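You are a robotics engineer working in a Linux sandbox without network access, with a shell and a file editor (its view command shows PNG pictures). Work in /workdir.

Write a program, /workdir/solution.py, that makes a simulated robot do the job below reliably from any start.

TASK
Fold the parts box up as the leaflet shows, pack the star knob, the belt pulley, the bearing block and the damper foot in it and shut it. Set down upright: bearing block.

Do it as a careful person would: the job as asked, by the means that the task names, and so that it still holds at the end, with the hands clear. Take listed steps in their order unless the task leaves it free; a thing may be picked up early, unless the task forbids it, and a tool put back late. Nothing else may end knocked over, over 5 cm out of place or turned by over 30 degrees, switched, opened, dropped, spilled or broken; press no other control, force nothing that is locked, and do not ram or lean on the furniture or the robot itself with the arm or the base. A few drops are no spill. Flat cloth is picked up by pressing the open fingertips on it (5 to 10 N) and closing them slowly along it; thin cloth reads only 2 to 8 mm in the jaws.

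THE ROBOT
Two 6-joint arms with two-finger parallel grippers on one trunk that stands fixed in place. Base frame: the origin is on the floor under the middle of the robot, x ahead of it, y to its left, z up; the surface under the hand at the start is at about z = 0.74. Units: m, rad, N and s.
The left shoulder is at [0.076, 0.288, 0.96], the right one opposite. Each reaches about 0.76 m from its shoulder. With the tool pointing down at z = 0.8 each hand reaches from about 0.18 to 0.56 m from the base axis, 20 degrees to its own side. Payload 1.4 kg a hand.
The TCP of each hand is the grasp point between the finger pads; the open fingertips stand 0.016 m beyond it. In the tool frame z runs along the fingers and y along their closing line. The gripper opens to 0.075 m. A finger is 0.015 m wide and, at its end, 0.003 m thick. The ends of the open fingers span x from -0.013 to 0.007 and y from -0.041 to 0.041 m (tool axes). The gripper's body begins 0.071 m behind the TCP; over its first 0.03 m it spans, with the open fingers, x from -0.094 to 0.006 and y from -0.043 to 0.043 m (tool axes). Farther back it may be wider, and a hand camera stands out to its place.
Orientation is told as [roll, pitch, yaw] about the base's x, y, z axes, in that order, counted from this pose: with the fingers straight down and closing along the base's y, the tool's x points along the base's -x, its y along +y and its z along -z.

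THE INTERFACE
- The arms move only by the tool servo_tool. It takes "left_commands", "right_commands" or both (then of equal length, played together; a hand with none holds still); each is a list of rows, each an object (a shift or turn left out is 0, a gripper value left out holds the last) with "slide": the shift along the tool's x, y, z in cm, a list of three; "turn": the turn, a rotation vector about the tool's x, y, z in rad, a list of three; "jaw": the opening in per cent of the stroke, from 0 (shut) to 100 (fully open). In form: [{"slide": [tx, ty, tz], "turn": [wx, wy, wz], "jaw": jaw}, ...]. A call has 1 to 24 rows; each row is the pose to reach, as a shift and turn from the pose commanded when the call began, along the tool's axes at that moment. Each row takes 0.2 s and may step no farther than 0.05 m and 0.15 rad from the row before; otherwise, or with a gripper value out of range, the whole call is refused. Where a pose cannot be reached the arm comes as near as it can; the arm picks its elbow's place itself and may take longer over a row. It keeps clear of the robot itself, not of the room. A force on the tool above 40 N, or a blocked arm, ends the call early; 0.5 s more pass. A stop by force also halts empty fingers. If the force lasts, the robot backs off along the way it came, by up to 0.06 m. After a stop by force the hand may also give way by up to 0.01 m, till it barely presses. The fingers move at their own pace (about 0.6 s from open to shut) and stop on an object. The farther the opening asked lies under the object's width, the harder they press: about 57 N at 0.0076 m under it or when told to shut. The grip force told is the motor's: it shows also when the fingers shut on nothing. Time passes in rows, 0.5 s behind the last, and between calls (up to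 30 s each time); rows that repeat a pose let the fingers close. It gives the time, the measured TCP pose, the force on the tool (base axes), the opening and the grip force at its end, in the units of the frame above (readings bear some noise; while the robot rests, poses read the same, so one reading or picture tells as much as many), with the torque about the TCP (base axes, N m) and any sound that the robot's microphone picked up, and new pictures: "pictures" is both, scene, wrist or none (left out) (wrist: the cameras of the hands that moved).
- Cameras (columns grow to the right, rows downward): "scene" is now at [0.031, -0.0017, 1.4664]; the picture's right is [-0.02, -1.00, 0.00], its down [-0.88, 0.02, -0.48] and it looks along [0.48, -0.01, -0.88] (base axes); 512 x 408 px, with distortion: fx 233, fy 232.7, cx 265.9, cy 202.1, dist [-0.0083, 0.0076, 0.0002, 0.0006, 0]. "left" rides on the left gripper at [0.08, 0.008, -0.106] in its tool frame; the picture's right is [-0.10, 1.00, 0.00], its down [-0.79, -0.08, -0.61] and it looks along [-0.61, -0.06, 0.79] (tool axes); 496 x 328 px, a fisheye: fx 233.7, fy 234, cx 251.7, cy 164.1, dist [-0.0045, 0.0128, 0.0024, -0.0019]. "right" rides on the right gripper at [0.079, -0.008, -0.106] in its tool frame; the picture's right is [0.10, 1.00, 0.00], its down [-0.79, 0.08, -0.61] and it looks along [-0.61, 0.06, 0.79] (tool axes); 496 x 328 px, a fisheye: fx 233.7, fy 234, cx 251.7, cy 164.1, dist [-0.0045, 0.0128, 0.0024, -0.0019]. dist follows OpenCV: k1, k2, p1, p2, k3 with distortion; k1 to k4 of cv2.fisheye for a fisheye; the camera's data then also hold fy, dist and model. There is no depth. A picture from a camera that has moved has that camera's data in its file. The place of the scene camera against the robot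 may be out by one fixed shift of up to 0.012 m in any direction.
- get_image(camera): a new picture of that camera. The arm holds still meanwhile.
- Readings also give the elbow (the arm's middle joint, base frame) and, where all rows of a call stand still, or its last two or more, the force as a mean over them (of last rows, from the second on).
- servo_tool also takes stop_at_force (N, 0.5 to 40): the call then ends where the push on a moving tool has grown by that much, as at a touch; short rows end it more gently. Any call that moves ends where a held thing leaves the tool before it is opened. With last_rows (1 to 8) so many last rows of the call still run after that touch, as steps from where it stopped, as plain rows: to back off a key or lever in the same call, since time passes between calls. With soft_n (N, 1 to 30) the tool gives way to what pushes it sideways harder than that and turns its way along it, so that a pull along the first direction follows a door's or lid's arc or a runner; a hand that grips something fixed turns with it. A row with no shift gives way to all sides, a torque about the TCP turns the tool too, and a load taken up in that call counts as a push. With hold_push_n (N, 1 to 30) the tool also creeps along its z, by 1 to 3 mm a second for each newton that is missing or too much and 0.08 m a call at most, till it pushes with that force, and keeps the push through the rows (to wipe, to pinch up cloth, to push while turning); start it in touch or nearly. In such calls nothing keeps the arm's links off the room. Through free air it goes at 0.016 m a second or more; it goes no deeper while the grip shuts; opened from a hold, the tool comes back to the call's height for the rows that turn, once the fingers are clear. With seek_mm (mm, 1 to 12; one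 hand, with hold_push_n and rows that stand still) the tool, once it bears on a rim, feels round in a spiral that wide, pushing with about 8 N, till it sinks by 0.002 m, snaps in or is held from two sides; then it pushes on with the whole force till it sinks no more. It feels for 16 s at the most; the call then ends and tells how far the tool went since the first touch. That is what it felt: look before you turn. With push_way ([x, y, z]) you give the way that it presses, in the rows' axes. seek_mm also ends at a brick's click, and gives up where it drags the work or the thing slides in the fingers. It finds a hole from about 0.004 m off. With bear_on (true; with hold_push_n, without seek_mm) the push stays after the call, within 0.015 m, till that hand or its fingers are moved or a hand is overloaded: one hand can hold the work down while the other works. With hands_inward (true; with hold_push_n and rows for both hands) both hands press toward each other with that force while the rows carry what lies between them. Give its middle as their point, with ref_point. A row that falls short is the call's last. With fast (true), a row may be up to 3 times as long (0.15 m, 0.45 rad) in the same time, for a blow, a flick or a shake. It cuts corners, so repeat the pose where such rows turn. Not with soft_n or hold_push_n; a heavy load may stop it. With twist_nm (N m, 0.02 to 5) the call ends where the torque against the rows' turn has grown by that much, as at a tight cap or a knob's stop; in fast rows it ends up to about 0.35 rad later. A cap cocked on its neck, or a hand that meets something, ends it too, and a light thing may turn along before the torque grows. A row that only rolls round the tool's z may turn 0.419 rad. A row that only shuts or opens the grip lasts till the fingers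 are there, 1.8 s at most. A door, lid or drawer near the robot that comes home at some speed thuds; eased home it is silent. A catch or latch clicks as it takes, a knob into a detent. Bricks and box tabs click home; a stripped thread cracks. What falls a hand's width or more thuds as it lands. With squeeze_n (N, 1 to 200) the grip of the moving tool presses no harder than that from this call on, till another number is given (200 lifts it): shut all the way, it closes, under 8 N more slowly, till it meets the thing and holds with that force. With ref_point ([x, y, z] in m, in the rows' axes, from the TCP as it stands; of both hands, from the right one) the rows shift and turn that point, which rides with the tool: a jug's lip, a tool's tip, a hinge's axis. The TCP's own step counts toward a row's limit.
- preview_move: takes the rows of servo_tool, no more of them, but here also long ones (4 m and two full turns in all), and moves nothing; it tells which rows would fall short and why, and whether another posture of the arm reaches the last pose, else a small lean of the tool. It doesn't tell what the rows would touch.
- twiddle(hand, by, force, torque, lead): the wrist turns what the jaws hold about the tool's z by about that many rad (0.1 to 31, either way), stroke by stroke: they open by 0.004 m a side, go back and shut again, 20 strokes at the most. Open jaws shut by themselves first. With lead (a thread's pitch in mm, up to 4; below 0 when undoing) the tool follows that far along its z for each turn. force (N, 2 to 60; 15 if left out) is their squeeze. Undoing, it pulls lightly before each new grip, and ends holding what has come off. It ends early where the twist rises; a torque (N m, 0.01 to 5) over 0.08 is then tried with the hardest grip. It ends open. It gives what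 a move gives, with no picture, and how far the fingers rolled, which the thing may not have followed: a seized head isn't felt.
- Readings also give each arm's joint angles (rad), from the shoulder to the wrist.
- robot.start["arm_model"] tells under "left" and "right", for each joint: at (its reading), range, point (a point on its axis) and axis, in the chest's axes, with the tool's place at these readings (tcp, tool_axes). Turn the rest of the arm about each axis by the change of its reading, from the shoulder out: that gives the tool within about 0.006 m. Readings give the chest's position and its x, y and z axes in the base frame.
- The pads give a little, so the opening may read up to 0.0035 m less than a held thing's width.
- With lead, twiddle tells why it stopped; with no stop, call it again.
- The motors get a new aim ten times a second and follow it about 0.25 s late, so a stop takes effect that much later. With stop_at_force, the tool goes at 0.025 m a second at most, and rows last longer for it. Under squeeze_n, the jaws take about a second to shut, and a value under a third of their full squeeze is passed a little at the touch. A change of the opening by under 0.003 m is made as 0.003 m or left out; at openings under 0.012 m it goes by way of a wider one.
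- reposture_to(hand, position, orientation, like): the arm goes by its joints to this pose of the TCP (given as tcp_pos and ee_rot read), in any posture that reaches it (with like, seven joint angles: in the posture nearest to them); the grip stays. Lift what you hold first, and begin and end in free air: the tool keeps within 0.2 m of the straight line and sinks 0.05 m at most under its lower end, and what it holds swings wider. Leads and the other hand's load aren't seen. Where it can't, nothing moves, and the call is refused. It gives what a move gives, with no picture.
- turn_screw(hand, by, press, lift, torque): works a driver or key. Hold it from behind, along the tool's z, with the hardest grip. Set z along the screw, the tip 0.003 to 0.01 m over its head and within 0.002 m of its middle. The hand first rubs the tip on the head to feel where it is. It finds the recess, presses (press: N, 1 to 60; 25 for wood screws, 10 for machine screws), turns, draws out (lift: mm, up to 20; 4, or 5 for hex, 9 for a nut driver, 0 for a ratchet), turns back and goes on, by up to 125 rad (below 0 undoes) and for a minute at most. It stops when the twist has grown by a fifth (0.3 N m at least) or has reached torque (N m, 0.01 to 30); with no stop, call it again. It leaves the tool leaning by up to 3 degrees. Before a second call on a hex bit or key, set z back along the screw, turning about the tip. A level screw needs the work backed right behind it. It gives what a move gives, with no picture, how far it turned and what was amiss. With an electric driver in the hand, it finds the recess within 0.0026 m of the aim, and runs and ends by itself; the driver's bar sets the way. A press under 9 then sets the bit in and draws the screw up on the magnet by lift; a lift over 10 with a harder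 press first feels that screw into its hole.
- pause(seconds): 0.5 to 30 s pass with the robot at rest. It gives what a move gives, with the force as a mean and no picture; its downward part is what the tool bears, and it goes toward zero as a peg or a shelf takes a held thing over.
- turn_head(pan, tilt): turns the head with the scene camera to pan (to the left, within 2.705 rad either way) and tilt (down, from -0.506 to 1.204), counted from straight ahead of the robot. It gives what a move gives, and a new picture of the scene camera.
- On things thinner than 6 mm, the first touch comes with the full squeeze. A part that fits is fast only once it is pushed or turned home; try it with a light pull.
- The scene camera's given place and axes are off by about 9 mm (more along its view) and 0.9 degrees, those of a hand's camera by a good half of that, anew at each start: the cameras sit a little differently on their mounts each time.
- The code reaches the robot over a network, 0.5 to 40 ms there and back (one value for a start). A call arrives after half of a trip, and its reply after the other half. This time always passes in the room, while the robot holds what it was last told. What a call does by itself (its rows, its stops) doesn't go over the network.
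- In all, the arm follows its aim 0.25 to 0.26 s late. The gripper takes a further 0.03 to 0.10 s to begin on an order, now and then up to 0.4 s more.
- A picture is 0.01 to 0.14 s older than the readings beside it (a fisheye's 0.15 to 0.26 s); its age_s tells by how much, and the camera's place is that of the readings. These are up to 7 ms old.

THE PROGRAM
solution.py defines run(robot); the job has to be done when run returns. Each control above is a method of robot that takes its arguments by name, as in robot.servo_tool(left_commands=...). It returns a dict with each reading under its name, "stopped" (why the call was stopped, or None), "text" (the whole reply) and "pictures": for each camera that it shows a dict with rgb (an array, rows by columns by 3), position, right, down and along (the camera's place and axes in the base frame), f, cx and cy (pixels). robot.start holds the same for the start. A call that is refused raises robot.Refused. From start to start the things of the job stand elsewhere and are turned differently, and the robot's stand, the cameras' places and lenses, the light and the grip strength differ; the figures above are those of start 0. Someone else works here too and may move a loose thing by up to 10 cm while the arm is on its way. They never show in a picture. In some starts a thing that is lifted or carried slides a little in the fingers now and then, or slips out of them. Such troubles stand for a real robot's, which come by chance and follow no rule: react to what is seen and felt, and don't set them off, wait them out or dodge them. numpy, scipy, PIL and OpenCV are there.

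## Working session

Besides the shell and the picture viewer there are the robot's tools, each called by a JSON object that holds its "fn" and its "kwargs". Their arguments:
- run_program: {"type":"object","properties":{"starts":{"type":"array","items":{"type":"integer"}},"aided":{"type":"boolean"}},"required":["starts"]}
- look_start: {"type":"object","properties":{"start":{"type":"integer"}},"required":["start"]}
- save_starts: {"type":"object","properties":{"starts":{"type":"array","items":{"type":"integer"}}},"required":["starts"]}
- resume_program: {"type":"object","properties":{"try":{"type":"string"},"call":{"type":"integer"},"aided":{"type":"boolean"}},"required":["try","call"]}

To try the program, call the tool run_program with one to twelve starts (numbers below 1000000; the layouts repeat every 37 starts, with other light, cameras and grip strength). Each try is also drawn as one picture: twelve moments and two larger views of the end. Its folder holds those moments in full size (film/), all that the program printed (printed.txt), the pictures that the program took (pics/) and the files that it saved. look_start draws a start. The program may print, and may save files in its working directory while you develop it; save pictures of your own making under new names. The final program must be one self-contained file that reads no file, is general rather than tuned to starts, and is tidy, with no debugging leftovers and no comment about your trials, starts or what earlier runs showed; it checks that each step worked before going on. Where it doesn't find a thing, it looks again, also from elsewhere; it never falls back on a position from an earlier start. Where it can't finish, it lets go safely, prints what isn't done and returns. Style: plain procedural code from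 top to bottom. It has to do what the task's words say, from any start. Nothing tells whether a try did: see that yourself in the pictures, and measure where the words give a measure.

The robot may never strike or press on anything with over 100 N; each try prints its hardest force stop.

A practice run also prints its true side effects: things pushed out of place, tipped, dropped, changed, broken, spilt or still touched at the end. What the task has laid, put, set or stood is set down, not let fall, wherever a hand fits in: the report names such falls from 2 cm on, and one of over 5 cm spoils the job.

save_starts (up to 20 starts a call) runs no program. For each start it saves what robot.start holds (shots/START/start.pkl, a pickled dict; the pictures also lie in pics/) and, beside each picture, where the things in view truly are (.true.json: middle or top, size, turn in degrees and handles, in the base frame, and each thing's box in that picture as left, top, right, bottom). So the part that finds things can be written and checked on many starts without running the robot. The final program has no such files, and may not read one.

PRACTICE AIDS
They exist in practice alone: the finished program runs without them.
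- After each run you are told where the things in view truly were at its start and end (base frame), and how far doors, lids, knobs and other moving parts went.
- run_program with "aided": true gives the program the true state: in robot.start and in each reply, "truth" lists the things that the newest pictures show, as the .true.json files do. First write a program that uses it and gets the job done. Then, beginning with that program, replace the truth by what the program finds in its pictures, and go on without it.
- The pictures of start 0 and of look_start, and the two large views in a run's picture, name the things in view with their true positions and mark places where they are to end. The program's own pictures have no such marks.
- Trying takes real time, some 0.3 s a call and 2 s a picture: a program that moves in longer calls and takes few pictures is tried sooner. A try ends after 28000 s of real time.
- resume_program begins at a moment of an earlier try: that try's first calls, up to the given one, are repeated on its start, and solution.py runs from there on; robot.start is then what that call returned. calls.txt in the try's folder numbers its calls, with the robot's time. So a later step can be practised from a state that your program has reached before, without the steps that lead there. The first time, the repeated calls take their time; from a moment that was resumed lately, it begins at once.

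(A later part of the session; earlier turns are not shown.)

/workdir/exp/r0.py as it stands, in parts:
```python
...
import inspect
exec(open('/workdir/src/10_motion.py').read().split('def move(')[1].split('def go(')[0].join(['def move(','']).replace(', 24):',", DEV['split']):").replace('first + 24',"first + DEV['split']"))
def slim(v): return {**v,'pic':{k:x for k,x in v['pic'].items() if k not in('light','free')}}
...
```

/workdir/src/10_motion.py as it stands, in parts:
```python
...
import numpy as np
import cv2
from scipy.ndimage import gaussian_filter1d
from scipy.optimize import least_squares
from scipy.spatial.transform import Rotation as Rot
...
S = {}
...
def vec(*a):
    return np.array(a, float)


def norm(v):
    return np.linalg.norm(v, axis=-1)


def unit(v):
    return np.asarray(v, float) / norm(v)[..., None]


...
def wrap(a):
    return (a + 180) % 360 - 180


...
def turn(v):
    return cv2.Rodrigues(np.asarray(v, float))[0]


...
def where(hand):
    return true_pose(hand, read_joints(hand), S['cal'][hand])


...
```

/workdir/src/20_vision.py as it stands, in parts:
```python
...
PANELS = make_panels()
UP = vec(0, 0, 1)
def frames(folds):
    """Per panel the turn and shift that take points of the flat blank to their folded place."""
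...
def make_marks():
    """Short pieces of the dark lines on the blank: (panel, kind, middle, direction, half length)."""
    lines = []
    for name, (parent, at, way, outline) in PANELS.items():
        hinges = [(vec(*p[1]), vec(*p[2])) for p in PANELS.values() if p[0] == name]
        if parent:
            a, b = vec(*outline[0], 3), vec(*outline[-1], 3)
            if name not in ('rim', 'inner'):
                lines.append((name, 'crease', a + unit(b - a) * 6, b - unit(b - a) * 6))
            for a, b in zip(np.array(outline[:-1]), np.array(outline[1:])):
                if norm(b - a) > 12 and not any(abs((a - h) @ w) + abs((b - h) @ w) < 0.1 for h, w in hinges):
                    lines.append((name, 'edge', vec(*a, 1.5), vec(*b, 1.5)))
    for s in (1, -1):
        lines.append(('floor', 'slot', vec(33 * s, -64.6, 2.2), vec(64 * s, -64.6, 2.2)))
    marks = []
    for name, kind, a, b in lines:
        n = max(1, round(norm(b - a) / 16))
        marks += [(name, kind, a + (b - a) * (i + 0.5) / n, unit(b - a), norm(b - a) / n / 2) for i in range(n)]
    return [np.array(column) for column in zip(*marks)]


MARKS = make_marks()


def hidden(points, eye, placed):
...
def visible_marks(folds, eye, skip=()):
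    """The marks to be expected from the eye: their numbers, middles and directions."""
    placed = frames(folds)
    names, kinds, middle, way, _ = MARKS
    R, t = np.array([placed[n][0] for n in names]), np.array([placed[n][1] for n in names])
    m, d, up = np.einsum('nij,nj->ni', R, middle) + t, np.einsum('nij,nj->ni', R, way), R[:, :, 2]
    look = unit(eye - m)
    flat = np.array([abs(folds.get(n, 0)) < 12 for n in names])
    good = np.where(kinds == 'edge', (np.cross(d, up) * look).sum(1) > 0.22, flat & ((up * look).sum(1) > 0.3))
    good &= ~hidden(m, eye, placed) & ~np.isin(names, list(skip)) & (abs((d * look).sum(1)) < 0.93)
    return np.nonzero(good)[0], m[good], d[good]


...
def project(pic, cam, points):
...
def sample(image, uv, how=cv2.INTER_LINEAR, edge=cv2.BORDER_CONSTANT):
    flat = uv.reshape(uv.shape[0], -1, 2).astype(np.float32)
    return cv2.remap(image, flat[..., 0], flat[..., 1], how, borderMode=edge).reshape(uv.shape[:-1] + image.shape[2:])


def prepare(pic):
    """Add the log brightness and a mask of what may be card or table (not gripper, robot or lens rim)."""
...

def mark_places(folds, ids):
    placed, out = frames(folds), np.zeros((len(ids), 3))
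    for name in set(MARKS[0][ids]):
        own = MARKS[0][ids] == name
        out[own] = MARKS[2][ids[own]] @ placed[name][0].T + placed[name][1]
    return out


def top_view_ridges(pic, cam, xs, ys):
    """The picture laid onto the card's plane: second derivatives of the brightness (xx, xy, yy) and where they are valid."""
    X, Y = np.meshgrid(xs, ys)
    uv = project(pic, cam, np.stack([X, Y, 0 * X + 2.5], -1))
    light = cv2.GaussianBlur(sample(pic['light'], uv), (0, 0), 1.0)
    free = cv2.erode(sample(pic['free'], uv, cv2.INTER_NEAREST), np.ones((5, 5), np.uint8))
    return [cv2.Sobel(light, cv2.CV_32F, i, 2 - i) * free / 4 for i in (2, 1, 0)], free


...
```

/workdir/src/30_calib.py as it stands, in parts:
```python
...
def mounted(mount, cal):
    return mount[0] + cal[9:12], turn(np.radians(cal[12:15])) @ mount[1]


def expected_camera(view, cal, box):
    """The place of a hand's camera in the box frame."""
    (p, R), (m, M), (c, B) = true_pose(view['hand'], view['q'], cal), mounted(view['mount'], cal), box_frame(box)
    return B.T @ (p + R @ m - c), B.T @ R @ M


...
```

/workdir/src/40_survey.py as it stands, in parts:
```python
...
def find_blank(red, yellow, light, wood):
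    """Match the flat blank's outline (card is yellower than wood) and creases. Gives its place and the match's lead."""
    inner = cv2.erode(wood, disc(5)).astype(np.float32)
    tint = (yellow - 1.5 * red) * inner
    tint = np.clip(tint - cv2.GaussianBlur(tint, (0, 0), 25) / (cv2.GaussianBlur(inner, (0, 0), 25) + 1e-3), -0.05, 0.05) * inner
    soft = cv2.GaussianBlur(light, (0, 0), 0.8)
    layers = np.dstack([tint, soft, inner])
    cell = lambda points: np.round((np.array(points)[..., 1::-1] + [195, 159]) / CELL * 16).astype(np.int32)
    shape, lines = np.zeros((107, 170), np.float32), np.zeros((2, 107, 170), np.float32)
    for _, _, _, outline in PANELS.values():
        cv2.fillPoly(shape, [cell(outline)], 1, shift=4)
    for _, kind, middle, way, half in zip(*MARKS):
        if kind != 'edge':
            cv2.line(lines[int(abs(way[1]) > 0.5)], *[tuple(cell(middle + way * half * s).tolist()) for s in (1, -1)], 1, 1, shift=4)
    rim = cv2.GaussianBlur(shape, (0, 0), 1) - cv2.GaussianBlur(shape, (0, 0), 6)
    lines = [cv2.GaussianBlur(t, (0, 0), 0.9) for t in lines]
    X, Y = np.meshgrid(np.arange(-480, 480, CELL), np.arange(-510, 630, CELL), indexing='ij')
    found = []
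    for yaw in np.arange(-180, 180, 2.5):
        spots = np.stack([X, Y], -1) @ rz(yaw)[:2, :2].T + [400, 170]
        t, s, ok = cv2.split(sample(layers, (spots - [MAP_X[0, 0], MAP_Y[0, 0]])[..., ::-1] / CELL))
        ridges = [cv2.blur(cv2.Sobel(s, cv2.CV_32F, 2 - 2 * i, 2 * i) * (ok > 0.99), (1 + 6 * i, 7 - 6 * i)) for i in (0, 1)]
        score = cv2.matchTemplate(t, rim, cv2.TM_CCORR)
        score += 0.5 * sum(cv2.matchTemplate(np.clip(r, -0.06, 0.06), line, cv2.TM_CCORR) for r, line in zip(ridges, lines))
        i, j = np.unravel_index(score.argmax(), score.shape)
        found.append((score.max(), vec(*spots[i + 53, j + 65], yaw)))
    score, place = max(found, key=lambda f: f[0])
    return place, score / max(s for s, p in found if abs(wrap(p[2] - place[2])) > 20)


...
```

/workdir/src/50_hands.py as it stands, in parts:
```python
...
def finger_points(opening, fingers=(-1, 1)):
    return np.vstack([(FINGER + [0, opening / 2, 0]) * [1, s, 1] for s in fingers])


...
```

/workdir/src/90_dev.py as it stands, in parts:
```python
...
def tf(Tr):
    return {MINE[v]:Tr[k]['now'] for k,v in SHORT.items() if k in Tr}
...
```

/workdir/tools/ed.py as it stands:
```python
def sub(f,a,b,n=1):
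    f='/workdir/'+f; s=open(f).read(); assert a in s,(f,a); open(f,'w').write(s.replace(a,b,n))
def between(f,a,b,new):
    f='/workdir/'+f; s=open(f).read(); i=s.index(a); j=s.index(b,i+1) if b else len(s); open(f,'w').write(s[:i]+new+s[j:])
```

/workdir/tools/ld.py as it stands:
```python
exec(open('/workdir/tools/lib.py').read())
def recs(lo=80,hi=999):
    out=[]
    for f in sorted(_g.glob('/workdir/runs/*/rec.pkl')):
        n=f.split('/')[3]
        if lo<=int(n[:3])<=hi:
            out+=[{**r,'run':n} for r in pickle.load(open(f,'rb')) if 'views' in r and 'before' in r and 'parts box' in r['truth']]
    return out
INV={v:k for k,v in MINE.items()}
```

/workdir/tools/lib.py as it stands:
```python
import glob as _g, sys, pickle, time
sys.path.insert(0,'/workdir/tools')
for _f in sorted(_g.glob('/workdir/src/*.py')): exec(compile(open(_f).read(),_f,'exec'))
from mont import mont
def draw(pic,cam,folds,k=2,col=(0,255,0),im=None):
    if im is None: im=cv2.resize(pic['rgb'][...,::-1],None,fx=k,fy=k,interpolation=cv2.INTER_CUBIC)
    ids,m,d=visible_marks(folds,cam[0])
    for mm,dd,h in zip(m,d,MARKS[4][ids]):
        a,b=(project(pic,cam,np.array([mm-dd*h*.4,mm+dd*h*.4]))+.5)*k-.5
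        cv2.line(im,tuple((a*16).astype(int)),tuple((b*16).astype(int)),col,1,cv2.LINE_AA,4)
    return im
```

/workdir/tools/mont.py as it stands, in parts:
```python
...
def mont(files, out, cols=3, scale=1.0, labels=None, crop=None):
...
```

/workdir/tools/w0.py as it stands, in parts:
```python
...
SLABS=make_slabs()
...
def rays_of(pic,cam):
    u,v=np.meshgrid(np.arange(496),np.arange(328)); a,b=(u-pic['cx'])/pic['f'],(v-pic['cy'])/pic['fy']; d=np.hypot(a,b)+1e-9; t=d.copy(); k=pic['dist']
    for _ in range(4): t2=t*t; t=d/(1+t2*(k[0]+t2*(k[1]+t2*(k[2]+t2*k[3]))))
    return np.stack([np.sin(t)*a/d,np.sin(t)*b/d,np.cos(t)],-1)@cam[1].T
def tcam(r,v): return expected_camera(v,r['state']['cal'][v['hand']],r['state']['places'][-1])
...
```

View /workdir/v/a.png

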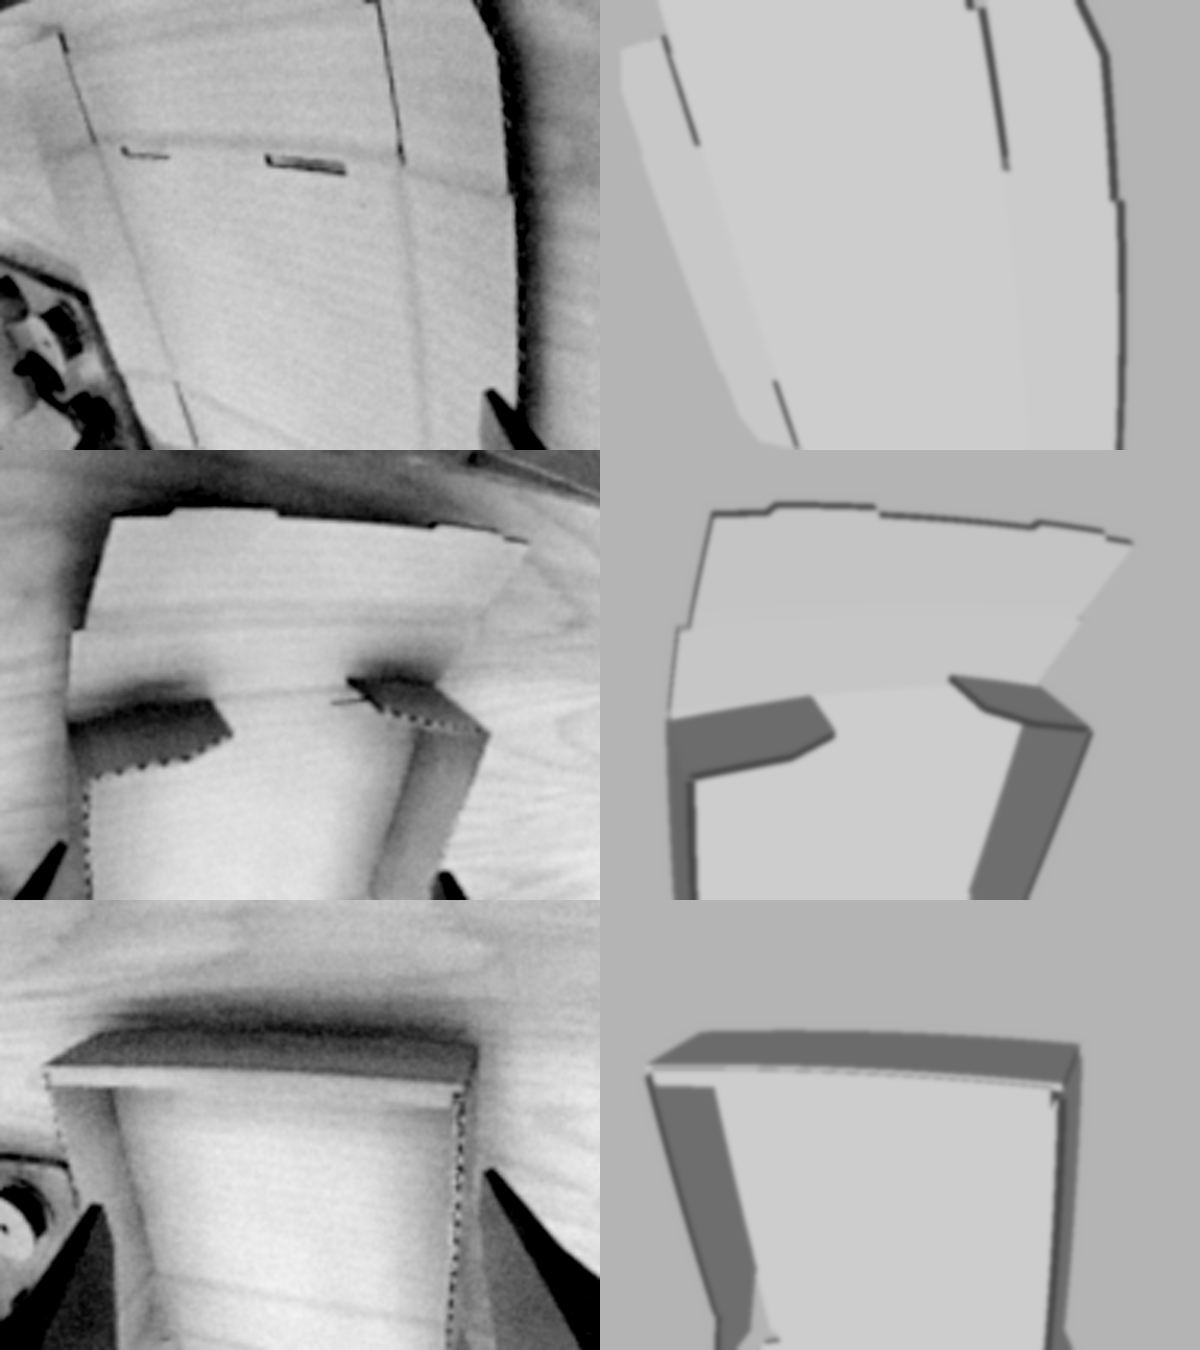

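View /workdir/v/b.png

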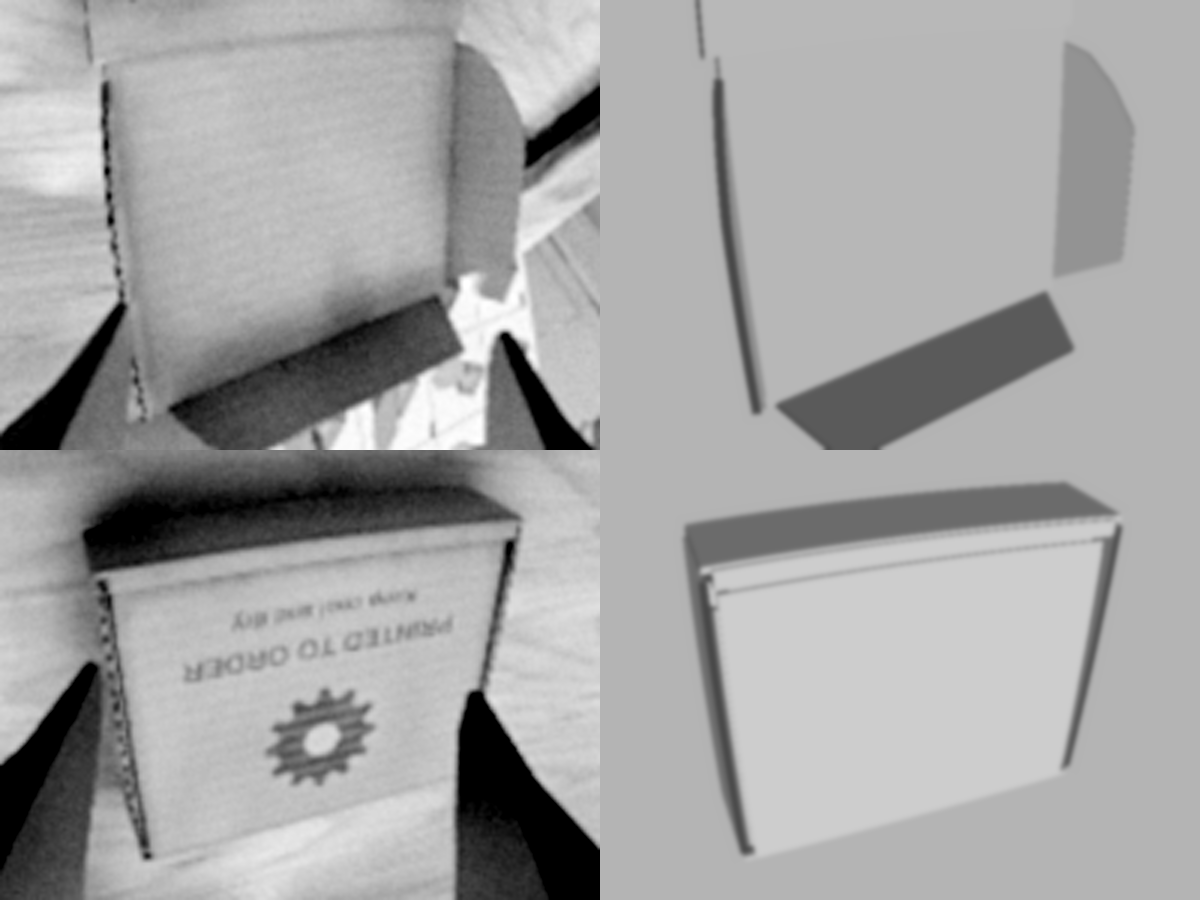

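```bash
cd /workdir && cat >> tools/w0.py <<'EOF'
EOF
cat > /tmp/v.py <<'EOF'
exec(open('/workdir/tools/w0.py').read().split("if __name__")[0])
def shade(rays,eye,placed):
    names,planes=SLABS
    n=np.array([p[:,:3]@placed[k][0].T for k,p in zip(names,planes)],np.float32)
    ahead=(planes[...,3]+np.einsum('spi,si->sp',n,np.array([placed[k][1]-eye for k in names]))).astype(np.float32)[...,None]
    rays=rays.astype(np.float32); D=n@rays.T+np.float32(1e-9); t=ahead/D
    enter=np.where(D<0,t,0); near=enter.max(1); near[near>np.where(D<0,1e9,t).min(1)]=1e9
    s=near.argmin(0); i=np.arange(len(rays)); f=enter[s,:,i].argmax(1); card=near[s,i]<1e9
    facing=np.where(card[:,None],n[s,f],UP); depth=np.where(card,near[s,i],-eye[2]/rays[:,2])
    probe=(rays*depth[:,None]+facing*14).astype(np.float32)
    free=np.minimum((n@probe.T-ahead).max(1).min(0),probe[:,2]+eye[2])
    lit=np.where(card,0.2-0.5*(1-facing[:,2]),0.1)
    return lit-np.clip(1-free/14,0,1)**1.5*np.maximum(lit+0.7,0.2)*0.75-0.45*card*planes[s,f,4]
R=[r for r in recs(93,102) if r['run'] in('093_start63','099_start63')]
ims=[]
for r,k,box in ((R[2],0,(160,0,360,150)),(R[-8],1,(160,10,360,160)),(R[-7],0,(160,40,360,190)),(R[-5],0,(140,10,340,160))):
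    v=r['views'][k]; pic=prepare(v['pic']); cam=tcam(r,v); x0,y0,x1,y1=box
    rays=cv2.resize(rays_of(pic,cam)[y0:y1,x0:x1],None,fx=2,fy=2)
    b=shade(rays.reshape(-1,3),cam[0],frames(r['state']['folds'])).reshape(rays.shape[:2]); b=cv2.GaussianBlur(b,(0,0),1.6)
    L=cv2.resize(pic['light'][y0:y1,x0:x1],None,fx=2,fy=2,interpolation=cv2.INTER_CUBIC); L=L-np.median(L)+np.median(b)
    ims.append(np.clip(np.hstack([L,b])*170+180,0,255).astype(np.uint8))
cv2.imwrite('/workdir/v/a.png',np.vstack([np.hstack(ims[:2]),np.hstack(ims[2:])]))
EOF
python /tmp/v.py
```

```text
(no output)
```

View /workdir/v/a.png

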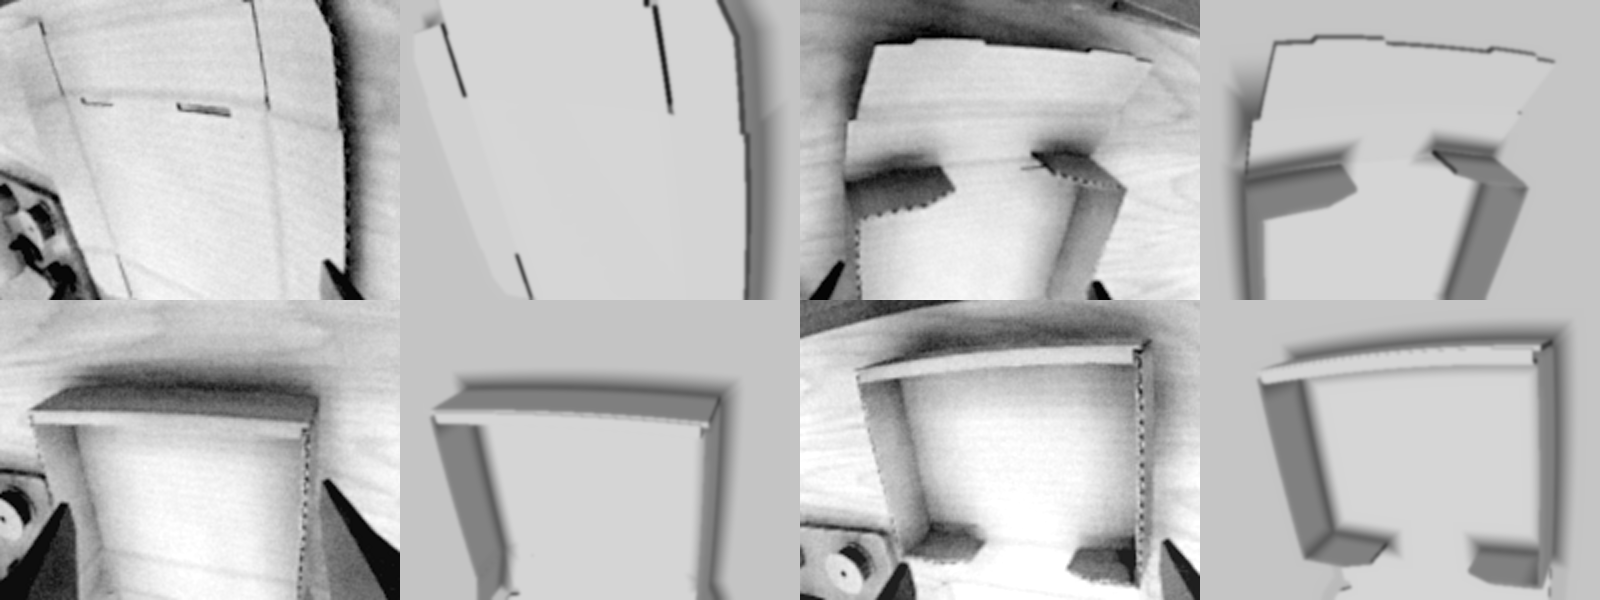

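```bash
cd /workdir && cat > /tmp/e.py <<'EOF'
exec(open('/workdir/tools/ed.py').read())
f='src/20_vision.py'
sub(f,'''            if name not in ('rim', 'inner'):
                lines.append((name, 'crease', a + unit(b - a) * 6, b - unit(b - a) * 6))
''','''            lines.append((name, 'twin' if name in ('rim', 'inner') else 'crease', a + unit(b - a) * 6, b - unit(b - a) * 6))
''')
sub(f,"flat & ((up * look).sum(1) > 0.3))","flat & (kinds != 'twin') & ((up * look).sum(1) > 0.3))")
sub('src/40_survey.py',"if kind != 'edge':","if kind in ('crease', 'slot'):")
EOF
python /tmp/e.py
cat > src/54_see.py <<'EOF'


# ---------------------------------------------------------------- seeing the folded box
# The brightness across each mark is foretold by casting rays at the panels, and compared with the picture's.

def make_slabs():
    """The panels as convex bodies: their names, and per face its normal, its offset and whether it is a cut edge."""
    slabs = []
    for name, (_, _, _, outline) in PANELS.items():
        hinges = [(vec(*p[1]), vec(*p[2])) for child, p in PANELS.items() if p[0] and name in (child, p[0])]
        for part in ([0, 1, 10, 11], [2, 3, 4, 5], [6, 7, 8, 9]) if name == 'inner' else [slice(None)]:
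            corners, faces = np.array(outline, float)[part], [(0, 0, 1, 3, 0), (0, 0, -1, 0, 0)]
            for a, b in zip(corners, np.roll(corners, -1, 0)):
                n = unit(b - a)[::-1] * [1, -1]
                faces.append((*n, 0, n @ a, not any(abs((a - h) @ w) + abs((b - h) @ w) < 0.1 for h, w in hinges)))
            slabs.append((name, (faces + faces[:2])[:8]))
    return [name for name, _ in slabs], np.array([faces for _, faces in slabs], np.float32)


SLABS = make_slabs()
ACROSS = np.arange(-16, 17) / 2
TUNE = dict(probe=28, top=0.2, slope=0.5, table=0.1, dark=0.7, ao=0.75, power=1.5, cut=0.45, crease=0.05, slot=0.3, win=3.0, blur=2.0, e0=0.012, base=0.4)


def shade(rays, eye, placed):
    """Depth and log brightness along rays: faces are darker the more they turn from the ceiling, and near other faces."""
    names, faces = SLABS; P = TUNE
    normals = (faces[..., :3] @ np.array([placed[name][0].T for name in names])).astype(np.float32)
    ahead = (faces[..., 3:4] + normals @ np.array([placed[name][1] - eye for name in names])[..., None]).astype(np.float32)
    rays, each = rays.astype(np.float32), np.arange(len(rays))
    rate = normals @ rays.T + np.float32(1e-9)
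    far = ahead / rate
    enter = far * (rate < 0)
    depth = enter.max(1)
    depth[depth > np.where(rate < 0, np.inf, far).min(1)] = np.inf
    slab = depth.argmin(0)
    face, card = enter[slab, :, each].argmax(1), depth[slab, each] < np.inf
    facing = np.where(card[:, None], normals[slab, face], UP)
    depth = np.where(card, depth[slab, each], eye[2] / np.maximum(-rays[:, 2], 0.05))
    probe = (rays * depth[:, None] + facing * P['probe']).astype(np.float32)
    near = 1 - np.minimum((normals @ probe.T - ahead).max(1).min(0), probe[:, 2] + eye[2]) / P['probe']
    lit = np.where(card, P['top'] - P['slope'] * (1 - facing[:, 2]), P['table'])
    return depth, lit - P['ao'] * np.clip(near, 0, 1) ** P['power'] * np.maximum(lit + P['dark'], 0.2) - P['cut'] * card * faces[slab, face, 4]


def compare(pic, cam, folds, reach, panels=PANELS):
    """For the visible marks: numbers, picture points, normals, and a table of how well they fit at each half pixel of shift."""
    P = TUNE
    placed, ids = frames(folds), np.nonzero(np.isin(MARKS[0], list(panels)))[0]
    ends = mark_places(folds, ids, vec(-0.9, 0, 0.9))
    uv = project(pic, cam, ends)
    keep = (sample(pic['free'], uv, cv2.INTER_NEAREST).min(1) > 0) & (norm(uv[:, 2] - uv[:, 0]) > 3)
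    ids, ends, uv = ids[keep], ends[keep], uv[keep]
    if not len(ids):
        return ids, uv[:, 1], uv[:, 1], np.zeros((0, 4 * reach + 1))
    sight = ends[:, 1] - cam[0]
    across = unit(np.cross(sight, ends[:, 2] - ends[:, 0])) * norm(sight)[:, None] / pic['f']
    step, along = project(pic, cam, ends[:, 1] + across) - uv[:, 1], (uv[:, 2] - uv[:, 0]) / 2
    depth, model = [a.reshape(len(ids), -1) for a in shade(unit(sight[:, None] + across[:, None] * ACROSS[:, None]).reshape(-1, 3), cam[0], placed)]
    dip = np.select([MARKS[1][ids] == 'slot', MARKS[1][ids] != 'edge'], [P['slot'], P['crease']]) * [placed[n][0][:, 2] @ -s > 0 for n, s in zip(MARKS[0][ids], sight)]
    model = gaussian_filter1d(model - dip[:, None] * np.exp(-(ACROSS / 1.8) ** 2), P['blur'], axis=1, order=1, mode='nearest') * 2
    shifts = np.arange(-16 - 2 * reach, 17 + 2 * reach) / 2
    points = uv[:, 1, None, None] + step[:, None, None] * shifts[:, None, None] + along[:, None, None] * np.linspace(-1, 1, 9)[:, None]
    seen = gaussian_filter1d(sample(pic['light'], points).mean(2), 1.2, axis=1, order=1, mode='nearest') * 2
    free = sample(pic['free'], points, cv2.INTER_NEAREST).min(2)
    weight = np.exp(-0.5 * (ACROSS / P['win']) ** 2)
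    weight /= weight.sum()
    seen, free = [sliding_window_view(a, len(ACROSS), 1) for a in (seen, free)]
    both, mine, its = (seen * model[:, None]) @ weight, (model ** 2 @ weight)[:, None] + 1e-6, seen ** 2 @ weight + 1e-5
    alike = both / np.sqrt(mine * its) * np.sqrt(2 * np.sqrt(mine * its) / (mine + its))
    table = (alike - P['base']) * mine / (mine + P['e0'] ** 2) * (free @ weight > 0.93)
    keep = depth[:, 12:21].max(1) > norm(sight) - 7
    normal = unit(along[:, ::-1] * [-1, 1])
    return ids[keep], uv[keep, 1], (normal / (normal * step).sum(1)[:, None])[keep], table[keep]
EOF
cat > /tmp/e.py <<'EOF'
exec(open('/workdir/tools/ed.py').read())
f='src/20_vision.py'
between(f,'def mark_places','def top_view_ridges','''def mark_places(folds, ids, along=None):
    """The middles of marks on the folded box, or points at these shares of their half length."""
    placed = frames(folds)
    R, t = [np.array([placed[name][i] for name in PANELS])[OWNER[ids]] for i in (0, 1)]
    middle, half = np.einsum('nij,nj->ni', R, MARKS[2][ids]) + t, np.einsum('nij,nj->ni', R, MARKS[3][ids] * MARKS[4][ids, None])
    return middle if along is None else middle[:, None] + half[:, None] * along[:, None]


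''')
sub(f,"MARKS = make_marks()\n","MARKS = make_marks()\nOWNER = np.array([list(PANELS).index(name) for name in MARKS[0]])\n")
sub('src/10_motion.py',"import cv2\n","import cv2\nfrom numpy.lib.stride_tricks import sliding_window_view\n")
EOF
python /tmp/e.py
cat > tools/w1.py <<'EOF'
exec(open('/workdir/tools/ld.py').read())
def tcam(r,v): return expected_camera(v,r['state']['cal'][v['hand']],r['state']['places'][-1])
R=recs(93,102)
ims=[]; t0=time.time(); n=0
for r in [r for r in R if r['run'] in('093_start63','099_start63')][2::2]:
    v=r['views'][n%2]; n+=1; pic=prepare(v['pic']); ids,uv,nm,tab=compare(pic,tcam(r,v),r['state']['folds'],5)
    im=cv2.resize(pic['rgb'][...,::-1],None,fx=2,fy=2,interpolation=cv2.INTER_CUBIC)
    for p,q,t in zip(uv,nm,tab):
        j=t.argmax(); a=(p+q/(q@q)*(j-10)/2+.5)*2; w=t[j]
        cv2.line(im,tuple(((p+.5)*2).astype(int)),tuple(a.astype(int)),(255,255,255),1)
        cv2.circle(im,tuple(a.astype(int)),1+int(abs(w)*5),(0,255,0) if w>0.02 else (0,0,255) if w<-0.02 else (255,0,0),-1)
    ims.append(im[:500,250:750])
print((time.time()-t0)/n)
mont(ims[:8],'/workdir/v/a.png',4,labels=range(8))
EOF
python tools/w1.py
```

```text
0.0266116460164388
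```

View /workdir/v/a.png

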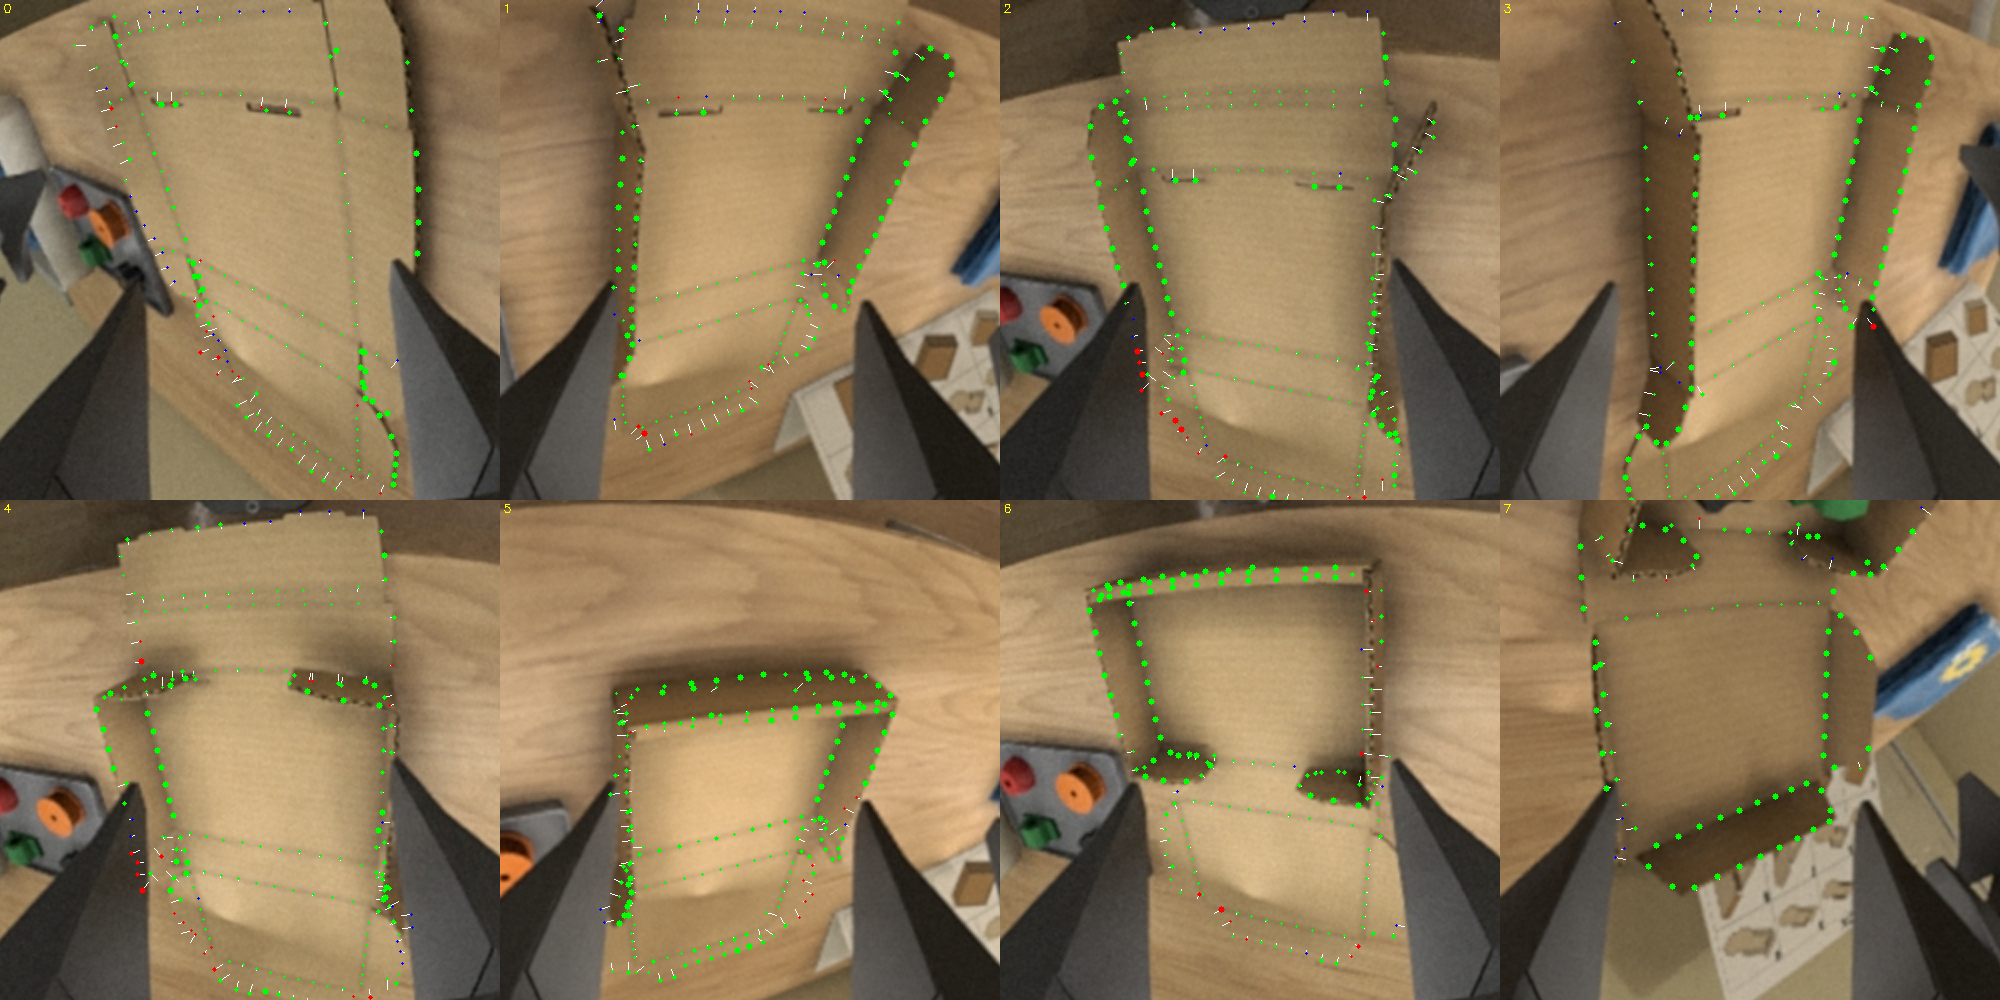

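```bash
cd /workdir && cat >> src/54_see.py <<'EOF'


def mask_fingers(view):
    for finger in (-1, 1):
        uv = project(view['pic'], mounted(view['mount'], S['cal'][view['hand']]), finger_points(view['gap'], [finger]))
        hull = cv2.convexHull(np.round(uv).astype(np.int32))
        cv2.fillConvexPoly(view['pic']['free'], hull, 0)
        cv2.polylines(view['pic']['free'], [hull], True, 0, 3)
    return view
EOF
cat > tools/w2.py <<'EOF'
exec(open('/workdir/tools/ld.py').read())
def tcam(r,v): return expected_camera(v,r['state']['cal'][v['hand']],r['state']['places'][-1])
R=recs(93,102); V=[]
for i,r in enumerate(R[::2]):
    v=r['views'][i%len(r['views'])]; prepare(v['pic']); S['cal']=r['state']['cal']; mask_fingers(v); V.append((v['pic'],tcam(r,v),r['state']['folds']))
def f():
    s=0
    for pic,cam,folds in V:
        t=compare(pic,cam,folds,7)[3]; s+=t[:,11:18].max(1).sum()-0.5*np.maximum(np.c_[t[:,:8],t[:,21:]].max(1),0).sum()
    return s/len(V)
best=f(); print(best)
steps=dict(probe=8,slope=.12,table=.06,dark=.2,ao=.2,power=.5,cut=.15,crease=.02,slot=.1,blur=.4)
for rnd in range(3):
    for k,d in steps.items():
        for s in (1,-1):
            moved=False
            while True:
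                TUNE[k]+=s*d/(1+rnd/2); v=f()
                if v>best+.02: best=v; moved=True
                else: TUNE[k]-=s*d/(1+rnd/2); break
            if moved: break
    print(round(best,2),{k:round(v,3) for k,v in TUNE.items()},flush=True)
EOF
OMP_NUM_THREADS=1 timeout 560 python tools/w2.py
```

```text
26.759827387219335
40.36 {'probe': 60.0, 'top': 0.2, 'slope': 0.62, 'table': 0.1, 'dark': 0.7, 'ao': 0.55, 'power': 2.0, 'cut': 0.6, 'crease': 0.15, 'slot': 0.4, 'win': 3.0, 'blur': 2.0, 'e0': 0.012, 'base': 0.4}
40.91 {'probe': 49.333, 'top': 0.2, 'slope': 0.62, 'table': 0.06, 'dark': 0.833, 'ao': 0.417, 'power': 2.333, 'cut': 0.6, 'crease': 0.15, 'slot': 0.4, 'win': 3.0, 'blur': 2.0, 'e0': 0.012, 'base': 0.4}
41.06 {'probe': 41.333, 'top': 0.2, 'slope': 0.62, 'table': 0.06, 'dark': 0.933, 'ao': 0.417, 'power': 2.333, 'cut': 0.6, 'crease': 0.15, 'slot': 0.4, 'win': 3.0, 'blur': 2.0, 'e0': 0.012, 'base': 0.4}
```

```bash
cd /workdir && cat > /tmp/e.py <<'EOF'
exec(open('/workdir/tools/ed.py').read())
f='src/54_see.py'
sub(f,"probe=28, top=0.2, slope=0.5, table=0.1, dark=0.7, ao=0.75, power=1.5, cut=0.45, crease=0.05, slot=0.3","probe=42, top=0.2, slope=0.62, table=0.06, dark=0.9, ao=0.42, power=2.3, cut=0.6, crease=0.1, slot=0.4")
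sub(f,"return ids, uv[:, 1], uv[:, 1], np.zeros((0, 4 * reach + 1))","return ids, uv[:, 1], uv[:, 1], np.zeros(0), np.zeros((0, 4 * reach + 1))")
between(f,"    table = (alike","def mask_fingers",'''    clear, plain = free @ weight > 0.93, mine / (mine + P['e0'] ** 2)
    keep = (depth[:, 12:21].max(1) > norm(sight) - 7) & clear.any(1)
    normal = unit(along[:, ::-1] * [-1, 1])
    return [a[keep] for a in (ids, uv[:, 1], normal / (normal * step).sum(1)[:, None], plain[:, 0], (alike - P['base']) * plain * clear)]


def camera_at(view, place, error=np.zeros(6)):
    """A hand's camera in the frame of the box at this place."""
    position, R = expected_camera(view, S['cal'][view['hand']], place)
    return position + error[:3], turn(np.radians(error[3:])) @ R


def shifts_of(view, marks, folds, place, error, loose=()):
    """By how many pixels the marks shift across per unit of the box's place, of the camera's error and of the loose folds."""
    ids, uv, normal = marks[:3]
    points, cam = mark_places(folds, ids), camera_at(view, place, error)
    moved = [(camera_at(view, place + step[:3], error + step[3:]), points) for step in np.eye(9) * 0.1]
    moved += [(cam, mark_places({**folds, name: folds.get(name, 0) + 0.1}, ids)) for name in loose]
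    return np.stack([((project(view['pic'], *m) - uv) * normal).sum(1) * 10 for m in moved], 1)


NEARBY = np.stack(np.meshgrid(np.arange(-14, 15, 2), np.arange(-14, 15, 2), np.arange(-4, 5) * 1.25), -1).reshape(-1, 3)


def vote_place(views, folds, place):
    """The place near this one that most marks speak for, after their worth."""
    votes = -0.002 * norm(NEARBY * [1, 1, 2]) ** 2
    for view in views:
        marks = compare(view['pic'], camera_at(view, place), folds, 16)
        if len(marks[0]):
            columns = np.clip(32.5 + 2 * shifts_of(view, marks, folds, place, np.zeros(6))[:, :3] @ NEARBY.T, 0, 64).astype(int)
            votes = votes + np.take_along_axis(maximum_filter1d(marks[4], 5, axis=1), columns, 1).sum(0)
    return votes.max(), place + NEARBY[votes.argmax()]


def refine(views, fit, loose, reaches):
    """Fit the box's place, the loose folds and a small error of each camera to the marks."""
    x = np.r_[fit['place'], [fit['folds'].get(name, 0) for name in loose], np.ravel(fit['errors'])]
    first = 3 + len(loose)
    usual, spread = np.r_[x[:first], np.zeros(6 * len(views))], np.r_[20, 20, 8, [5] * len(loose), [1, 1, 1, 0.22, 0.22, 0.22] * len(views)]
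    for reach in (*reaches, 1):
        place, folds, errors = x[:3], {**fit['folds'], **dict(zip(loose, x[3:]))}, x[first:].reshape(-1, 6)
        found = [compare(view['pic'], camera_at(view, place, error), folds, reach) for view, error in zip(views, errors)]
        ids, _, _, plain, table = [np.concatenate(column) for column in zip(*found)]
        if reach == 1 or len(ids) < 10:
            break
        J = np.zeros((0, len(x)))
        for i, (view, marks) in enumerate(zip(views, found)):
            own = np.r_[0:3, first + 6 * i:first + 6 * i + 6, 3:first]
            J = np.vstack([J, shifts_of(view, marks, folds, place, errors[i], loose) @ np.eye(len(x))[own]]) if len(marks[0]) else J
        j = np.clip((table * np.exp(-np.linspace(-0.7, 0.7, 4 * reach + 1) ** 2)).argmax(1), 1, 4 * reach - 1)
        a, b, c = [table[np.arange(len(j)), j + k] for k in (-1, 0, 1)]
        shift = (j - 2 * reach + np.clip((a - c) / np.minimum(2 * (a - 2 * b + c), -1e-6), -1, 1)) / 2
        sure, step, noise = np.clip(b / 0.45, 0, 1) * np.clip((2 * b - a - c) / 0.02, 0, 1), 0 * x, max(0.7, reach / 3.5)
        for _ in range(5):
            w = sure / (noise ** 2 + (shift - J @ step) ** 2 / 2)
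            step = np.linalg.solve(J.T @ (J * w[:, None]) + np.diag(spread ** -2), J.T @ (w * shift) + (usual - x) / spread ** 2)
        x = x + step
    worth = table.max(1)
    return {'place': place, 'folds': folds, 'errors': errors, 'worth': worth.sum(), 'share': worth.sum() / (0.6 * plain.sum() + 3),
            'backing': {name: (worth[MARKS[0][ids] == name].sum(), plain[MARKS[0][ids] == name].sum()) for name in PANELS}}


def carried_by(name):
    return [name] + [n for child, p in PANELS.items() if p[0] == name for n in carried_by(child)]


def scan(views, fit, choices):
    """Of some settings of a few folds, the one whose panels show best in the pictures."""
    cams, panels = [camera_at(view, fit['place'], error) for view, error in zip(views, fit['errors'])], carried_by(next(iter(choices[0])))

    def worth(choice):
        change = max(abs(angle - fit['folds'].get(name, 0)) for name, angle in choice.items())
        return sum(compare(view['pic'], cam, {**fit['folds'], **choice}, 2, panels)[4].max(1).sum() for view, cam in zip(views, cams)) - min(change / 15, 1)

    return {**fit, 'folds': {**fit['folds'], **max(choices, key=worth)}}


def settings(name):
    """The ways in which a fold, and those that go with it, may stand."""
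    if name == 'front':
        return [{'front': a, 'rim': min(b / 2, 90), 'inner': b / 2} for a in range(0, 96, 5) for b in range(0, 181 if a > 35 else 1, 12)]
    if name == 'back':
        return [{'back': a, 'lid': b} for a in (30, 42, 54, 66, 78, 90) for b in range(0, 94 if a > 70 else 40, 3)] + [{'back': a, 'lid': 0} for a in range(0, 30, 3)]
    return [{name: a} for a in range(-60 if 'ear' in name else 0, 125 if 'side' not in name else 105, 4)]


def recognise(views, place, folds, doubtful, wide=False):
    """Find the box in the views, near a place or far round it, and measure its folds; the doubtful ones may stand anyhow."""
    starts = [place + [x, y, yaw] for x in range(-90, 91, 30) for y in range(-90, 91, 30) for yaw in range(-30, 31, 10)] if wide else [place]
    fits = []
    for _, start in sorted((vote_place(views, folds, start) for start in starts), key=lambda vote: -vote[0])[:3]:
        fit = refine(views, {'place': start, 'folds': folds, 'errors': np.zeros((len(views), 6))}, (), (4,))
        for name in doubtful:
            fit = scan(views, fit, [{key: fit['folds'].get(key, 0) for key in settings(name)[0]}] + settings(name))
        raised = [name for name in PANELS if name in doubtful or any(abs(fit['folds'].get(n, 0)) > 4 for n in PANELS if name in carried_by(n))]
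        fits.append(refine(views, fit, raised, (5, 3, 2, 2)))
    return max(fits, key=lambda fit: fit['worth'])


''')
sub('src/10_motion.py',"import gaussian_filter1d","import gaussian_filter1d, maximum_filter1d")
EOF
python /tmp/e.py
cat > tools/w3.py <<'EOF'
import os; os.environ['OMP_NUM_THREADS']=os.environ['OPENBLAS_NUM_THREADS']='1'
exec(open('/workdir/tools/ld.py').read())
cv2.setNumThreads(1)
def doubt(r):
    t=r['tag'] or ''
    if t in('lid','pack','shut'): return ['back','left wing','right wing','flap']
    if "'s crease" in t: return [t[:-9]]
    if t.endswith('side'): return [t,t[:-4]+'front ear',t[:-4]+'back ear']
    if t.endswith('ear'): return [t.split()[0]+' side',t]
    if t: return ['front']
    return []
def prep(r):
    S['cal']=r['state']['cal']
    return [mask_fingers({**v,'pic':prepare(dict(v['pic']))}) for v in r['views']]
def one(i):
    r=R[i]; t0=time.time(); views=prep(r)
    fit=recognise(views,r['before']['places'][-1],r['before']['folds'],doubt(r))
    return i,fit,time.time()-t0
def line(i,fit,t):
    r=R[i]; d=fit['place']-r['state']['places'][-1]; d[2]=wrap(d[2]); tr=tf(r['truth'])
    e={k:fit['folds'].get(k,0)-a for k,a in tr.items()}
    return d,e,f"{i} {r['run'][:3]}_{r['run'][9:]}:{r['calls']} {r['tag']} s{fit['share']:.2f} w{fit['worth']:.0f} d{np.round(d,1)} "+' '.join(f"{INV[k]}{tr[k]:.0f}{v:+.0f}" for k,v in e.items() if abs(v)>3.5)+f' {t:.0f}s'
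if __name__=='__main__':
    R=recs(int(sys.argv[1]),int(sys.argv[2]))[::int(sys.argv[3]) if len(sys.argv)>3 else 1]
    from multiprocessing import Pool
    with Pool(2) as p: out=p.map(one,range(len(R)),1)
    import collections; E=collections.defaultdict(list); D=[]
    for i,fit,t in out:
        d,e,l=line(i,fit,t); D.append(d)
        for k,v in e.items():
            if abs(tf(R[i]['truth'])[k])>4: E[k].append(v)
        if abs(d[:2]).max()>4 or abs(d[2])>1.5 or fit['share']<.4 or max(abs(v) for v in e.values())>6: print(l)
    print('n',len(R),'place rms',np.std(D,0),'share',np.percentile([f['share']*100 for _,f,_ in out],[0,5,50,95]),'time',np.mean([t for _,_,t in out]))
    print(' '.join(f'{INV[k]}:{np.median(v):.1f}/{np.percentile(np.abs(v),90):.1f}' for k,v in E.items()))
EOF
timeout 570 python tools/w3.py 93 102
```

```text
20 093_53:99 right side s0.58 w85 d[ 1.2 -1.4  0.3] RBE-20+23 1s
32 093_63:59 None s0.37 w62 d[-0.2 -0.1  0.1]  0s
33 093_63:70 right side's crease s0.38 w63 d[ 0.4 -0.8  0.1]  0s
34 093_63:81 left side's crease s0.37 w61 d[ 0.8 -0.6  0.1]  0s
36 093_63:99 right side s0.49 w72 d[1.  0.8 0.3] RBE-18+17 1s
37 093_63:109 right front ear s0.50 w82 d[1.1 0.6 0.1] RBE-18+11 1s
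39 093_63:129 right front ear s0.53 w89 d[ 0.7 -0.3 -0.1] RBE-18+6 1s
61 097_59:171 front wall s0.67 w95 d[-1.9 -0.4 -0.1] LFE90-5 WT90-10 IW89-9 1s
66 097_59:340 shut s0.64 w151 d[1.  0.7 0.1] RBE87+7 3s
67 097_59:369 shut s0.47 w45 d[-1.1  0.7  0.1] FW89+5 LID93-4 FL87+29 RW88+5 1s
72 098_69:157 front wall s0.71 w98 d[-1.7 -0.9 -0. ] WT91-9 IW88-7 1s
78 098_69:389 shut s0.65 w65 d[0.4 1.5 0.5] RBE90-4 LID92-5 FL88+28 RW87+15 1s
80 099_63:112 right front ear s0.49 w82 d[0.2 0.4 0.1] RBE-18+7 1s
81 099_63:123 left front ear s0.46 w76 d[-0.7 -0.3 -0.2] RBE-18+10 1s
82 099_63:138 front crease s0.52 w87 d[-0.2 -0.6  0.1] RBE-18+10 WT1-4 2s
83 099_63:158 front wall s0.56 w91 d[-1.2 -0.8 -0.1] LFE90-12 RBE-18+5 WT91-15 IW88-14 2s
89 099_63:349 shut s0.53 w65 d[ 0.8 -0.2 -0.1] FL88-16 LW87+12 RW88+10 2s
94 100_39:169 front wall s0.71 w107 d[-2.2 -2.5  0.1] LFE90-4 WT90-9 IW89-7 1s
98 100_39:327 pack s0.63 w156 d[-0.2  0.3 -0.1] RBE87+6 3s
100 100_39:368 shut s0.39 w46 d[-0.4  0.8 -0.1] LID92-11 FL88-13 LW88+14 RW88+12 1s
105 101_47:250 front wall s0.66 w100 d[-0.3 -0.2 -0.2] LFE90-4 WT90-11 IW89-10 1s
111 101_47:434 shut s0.59 w57 d[ 1.4 -1.6 -0.2] LID92-5 FL88+28 LW88+16 RW88+8 2s
116 102_53:155 front wall s0.66 w97 d[-0.9 -1.7  0.1] RFE90-5 WT90-10 IW89-9 2s
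119 102_53:233 lid s0.64 w160 d[-0.2 -0.   0.2] RBE84+7 3s
n 120 place rms [0.9 0.9 0.2] share [36.9 47.  62.1 70.5] time 1.015545392036438
RS:-0.8/1.7 LS:-0.4/1.8 LFE:-0.2/1.4 LBE:-0.0/2.2 RFE:-0.0/2.0 RBE:0.0/6.0 FW:1.1/2.8 WT:-0.6/9.2 IW:0.1/8.7 LW:-0.3/12.0 RW:-0.1/10.7 LID:-4.4/7.8 BW:-0.4/1.8 FL:27.7/28.6
```

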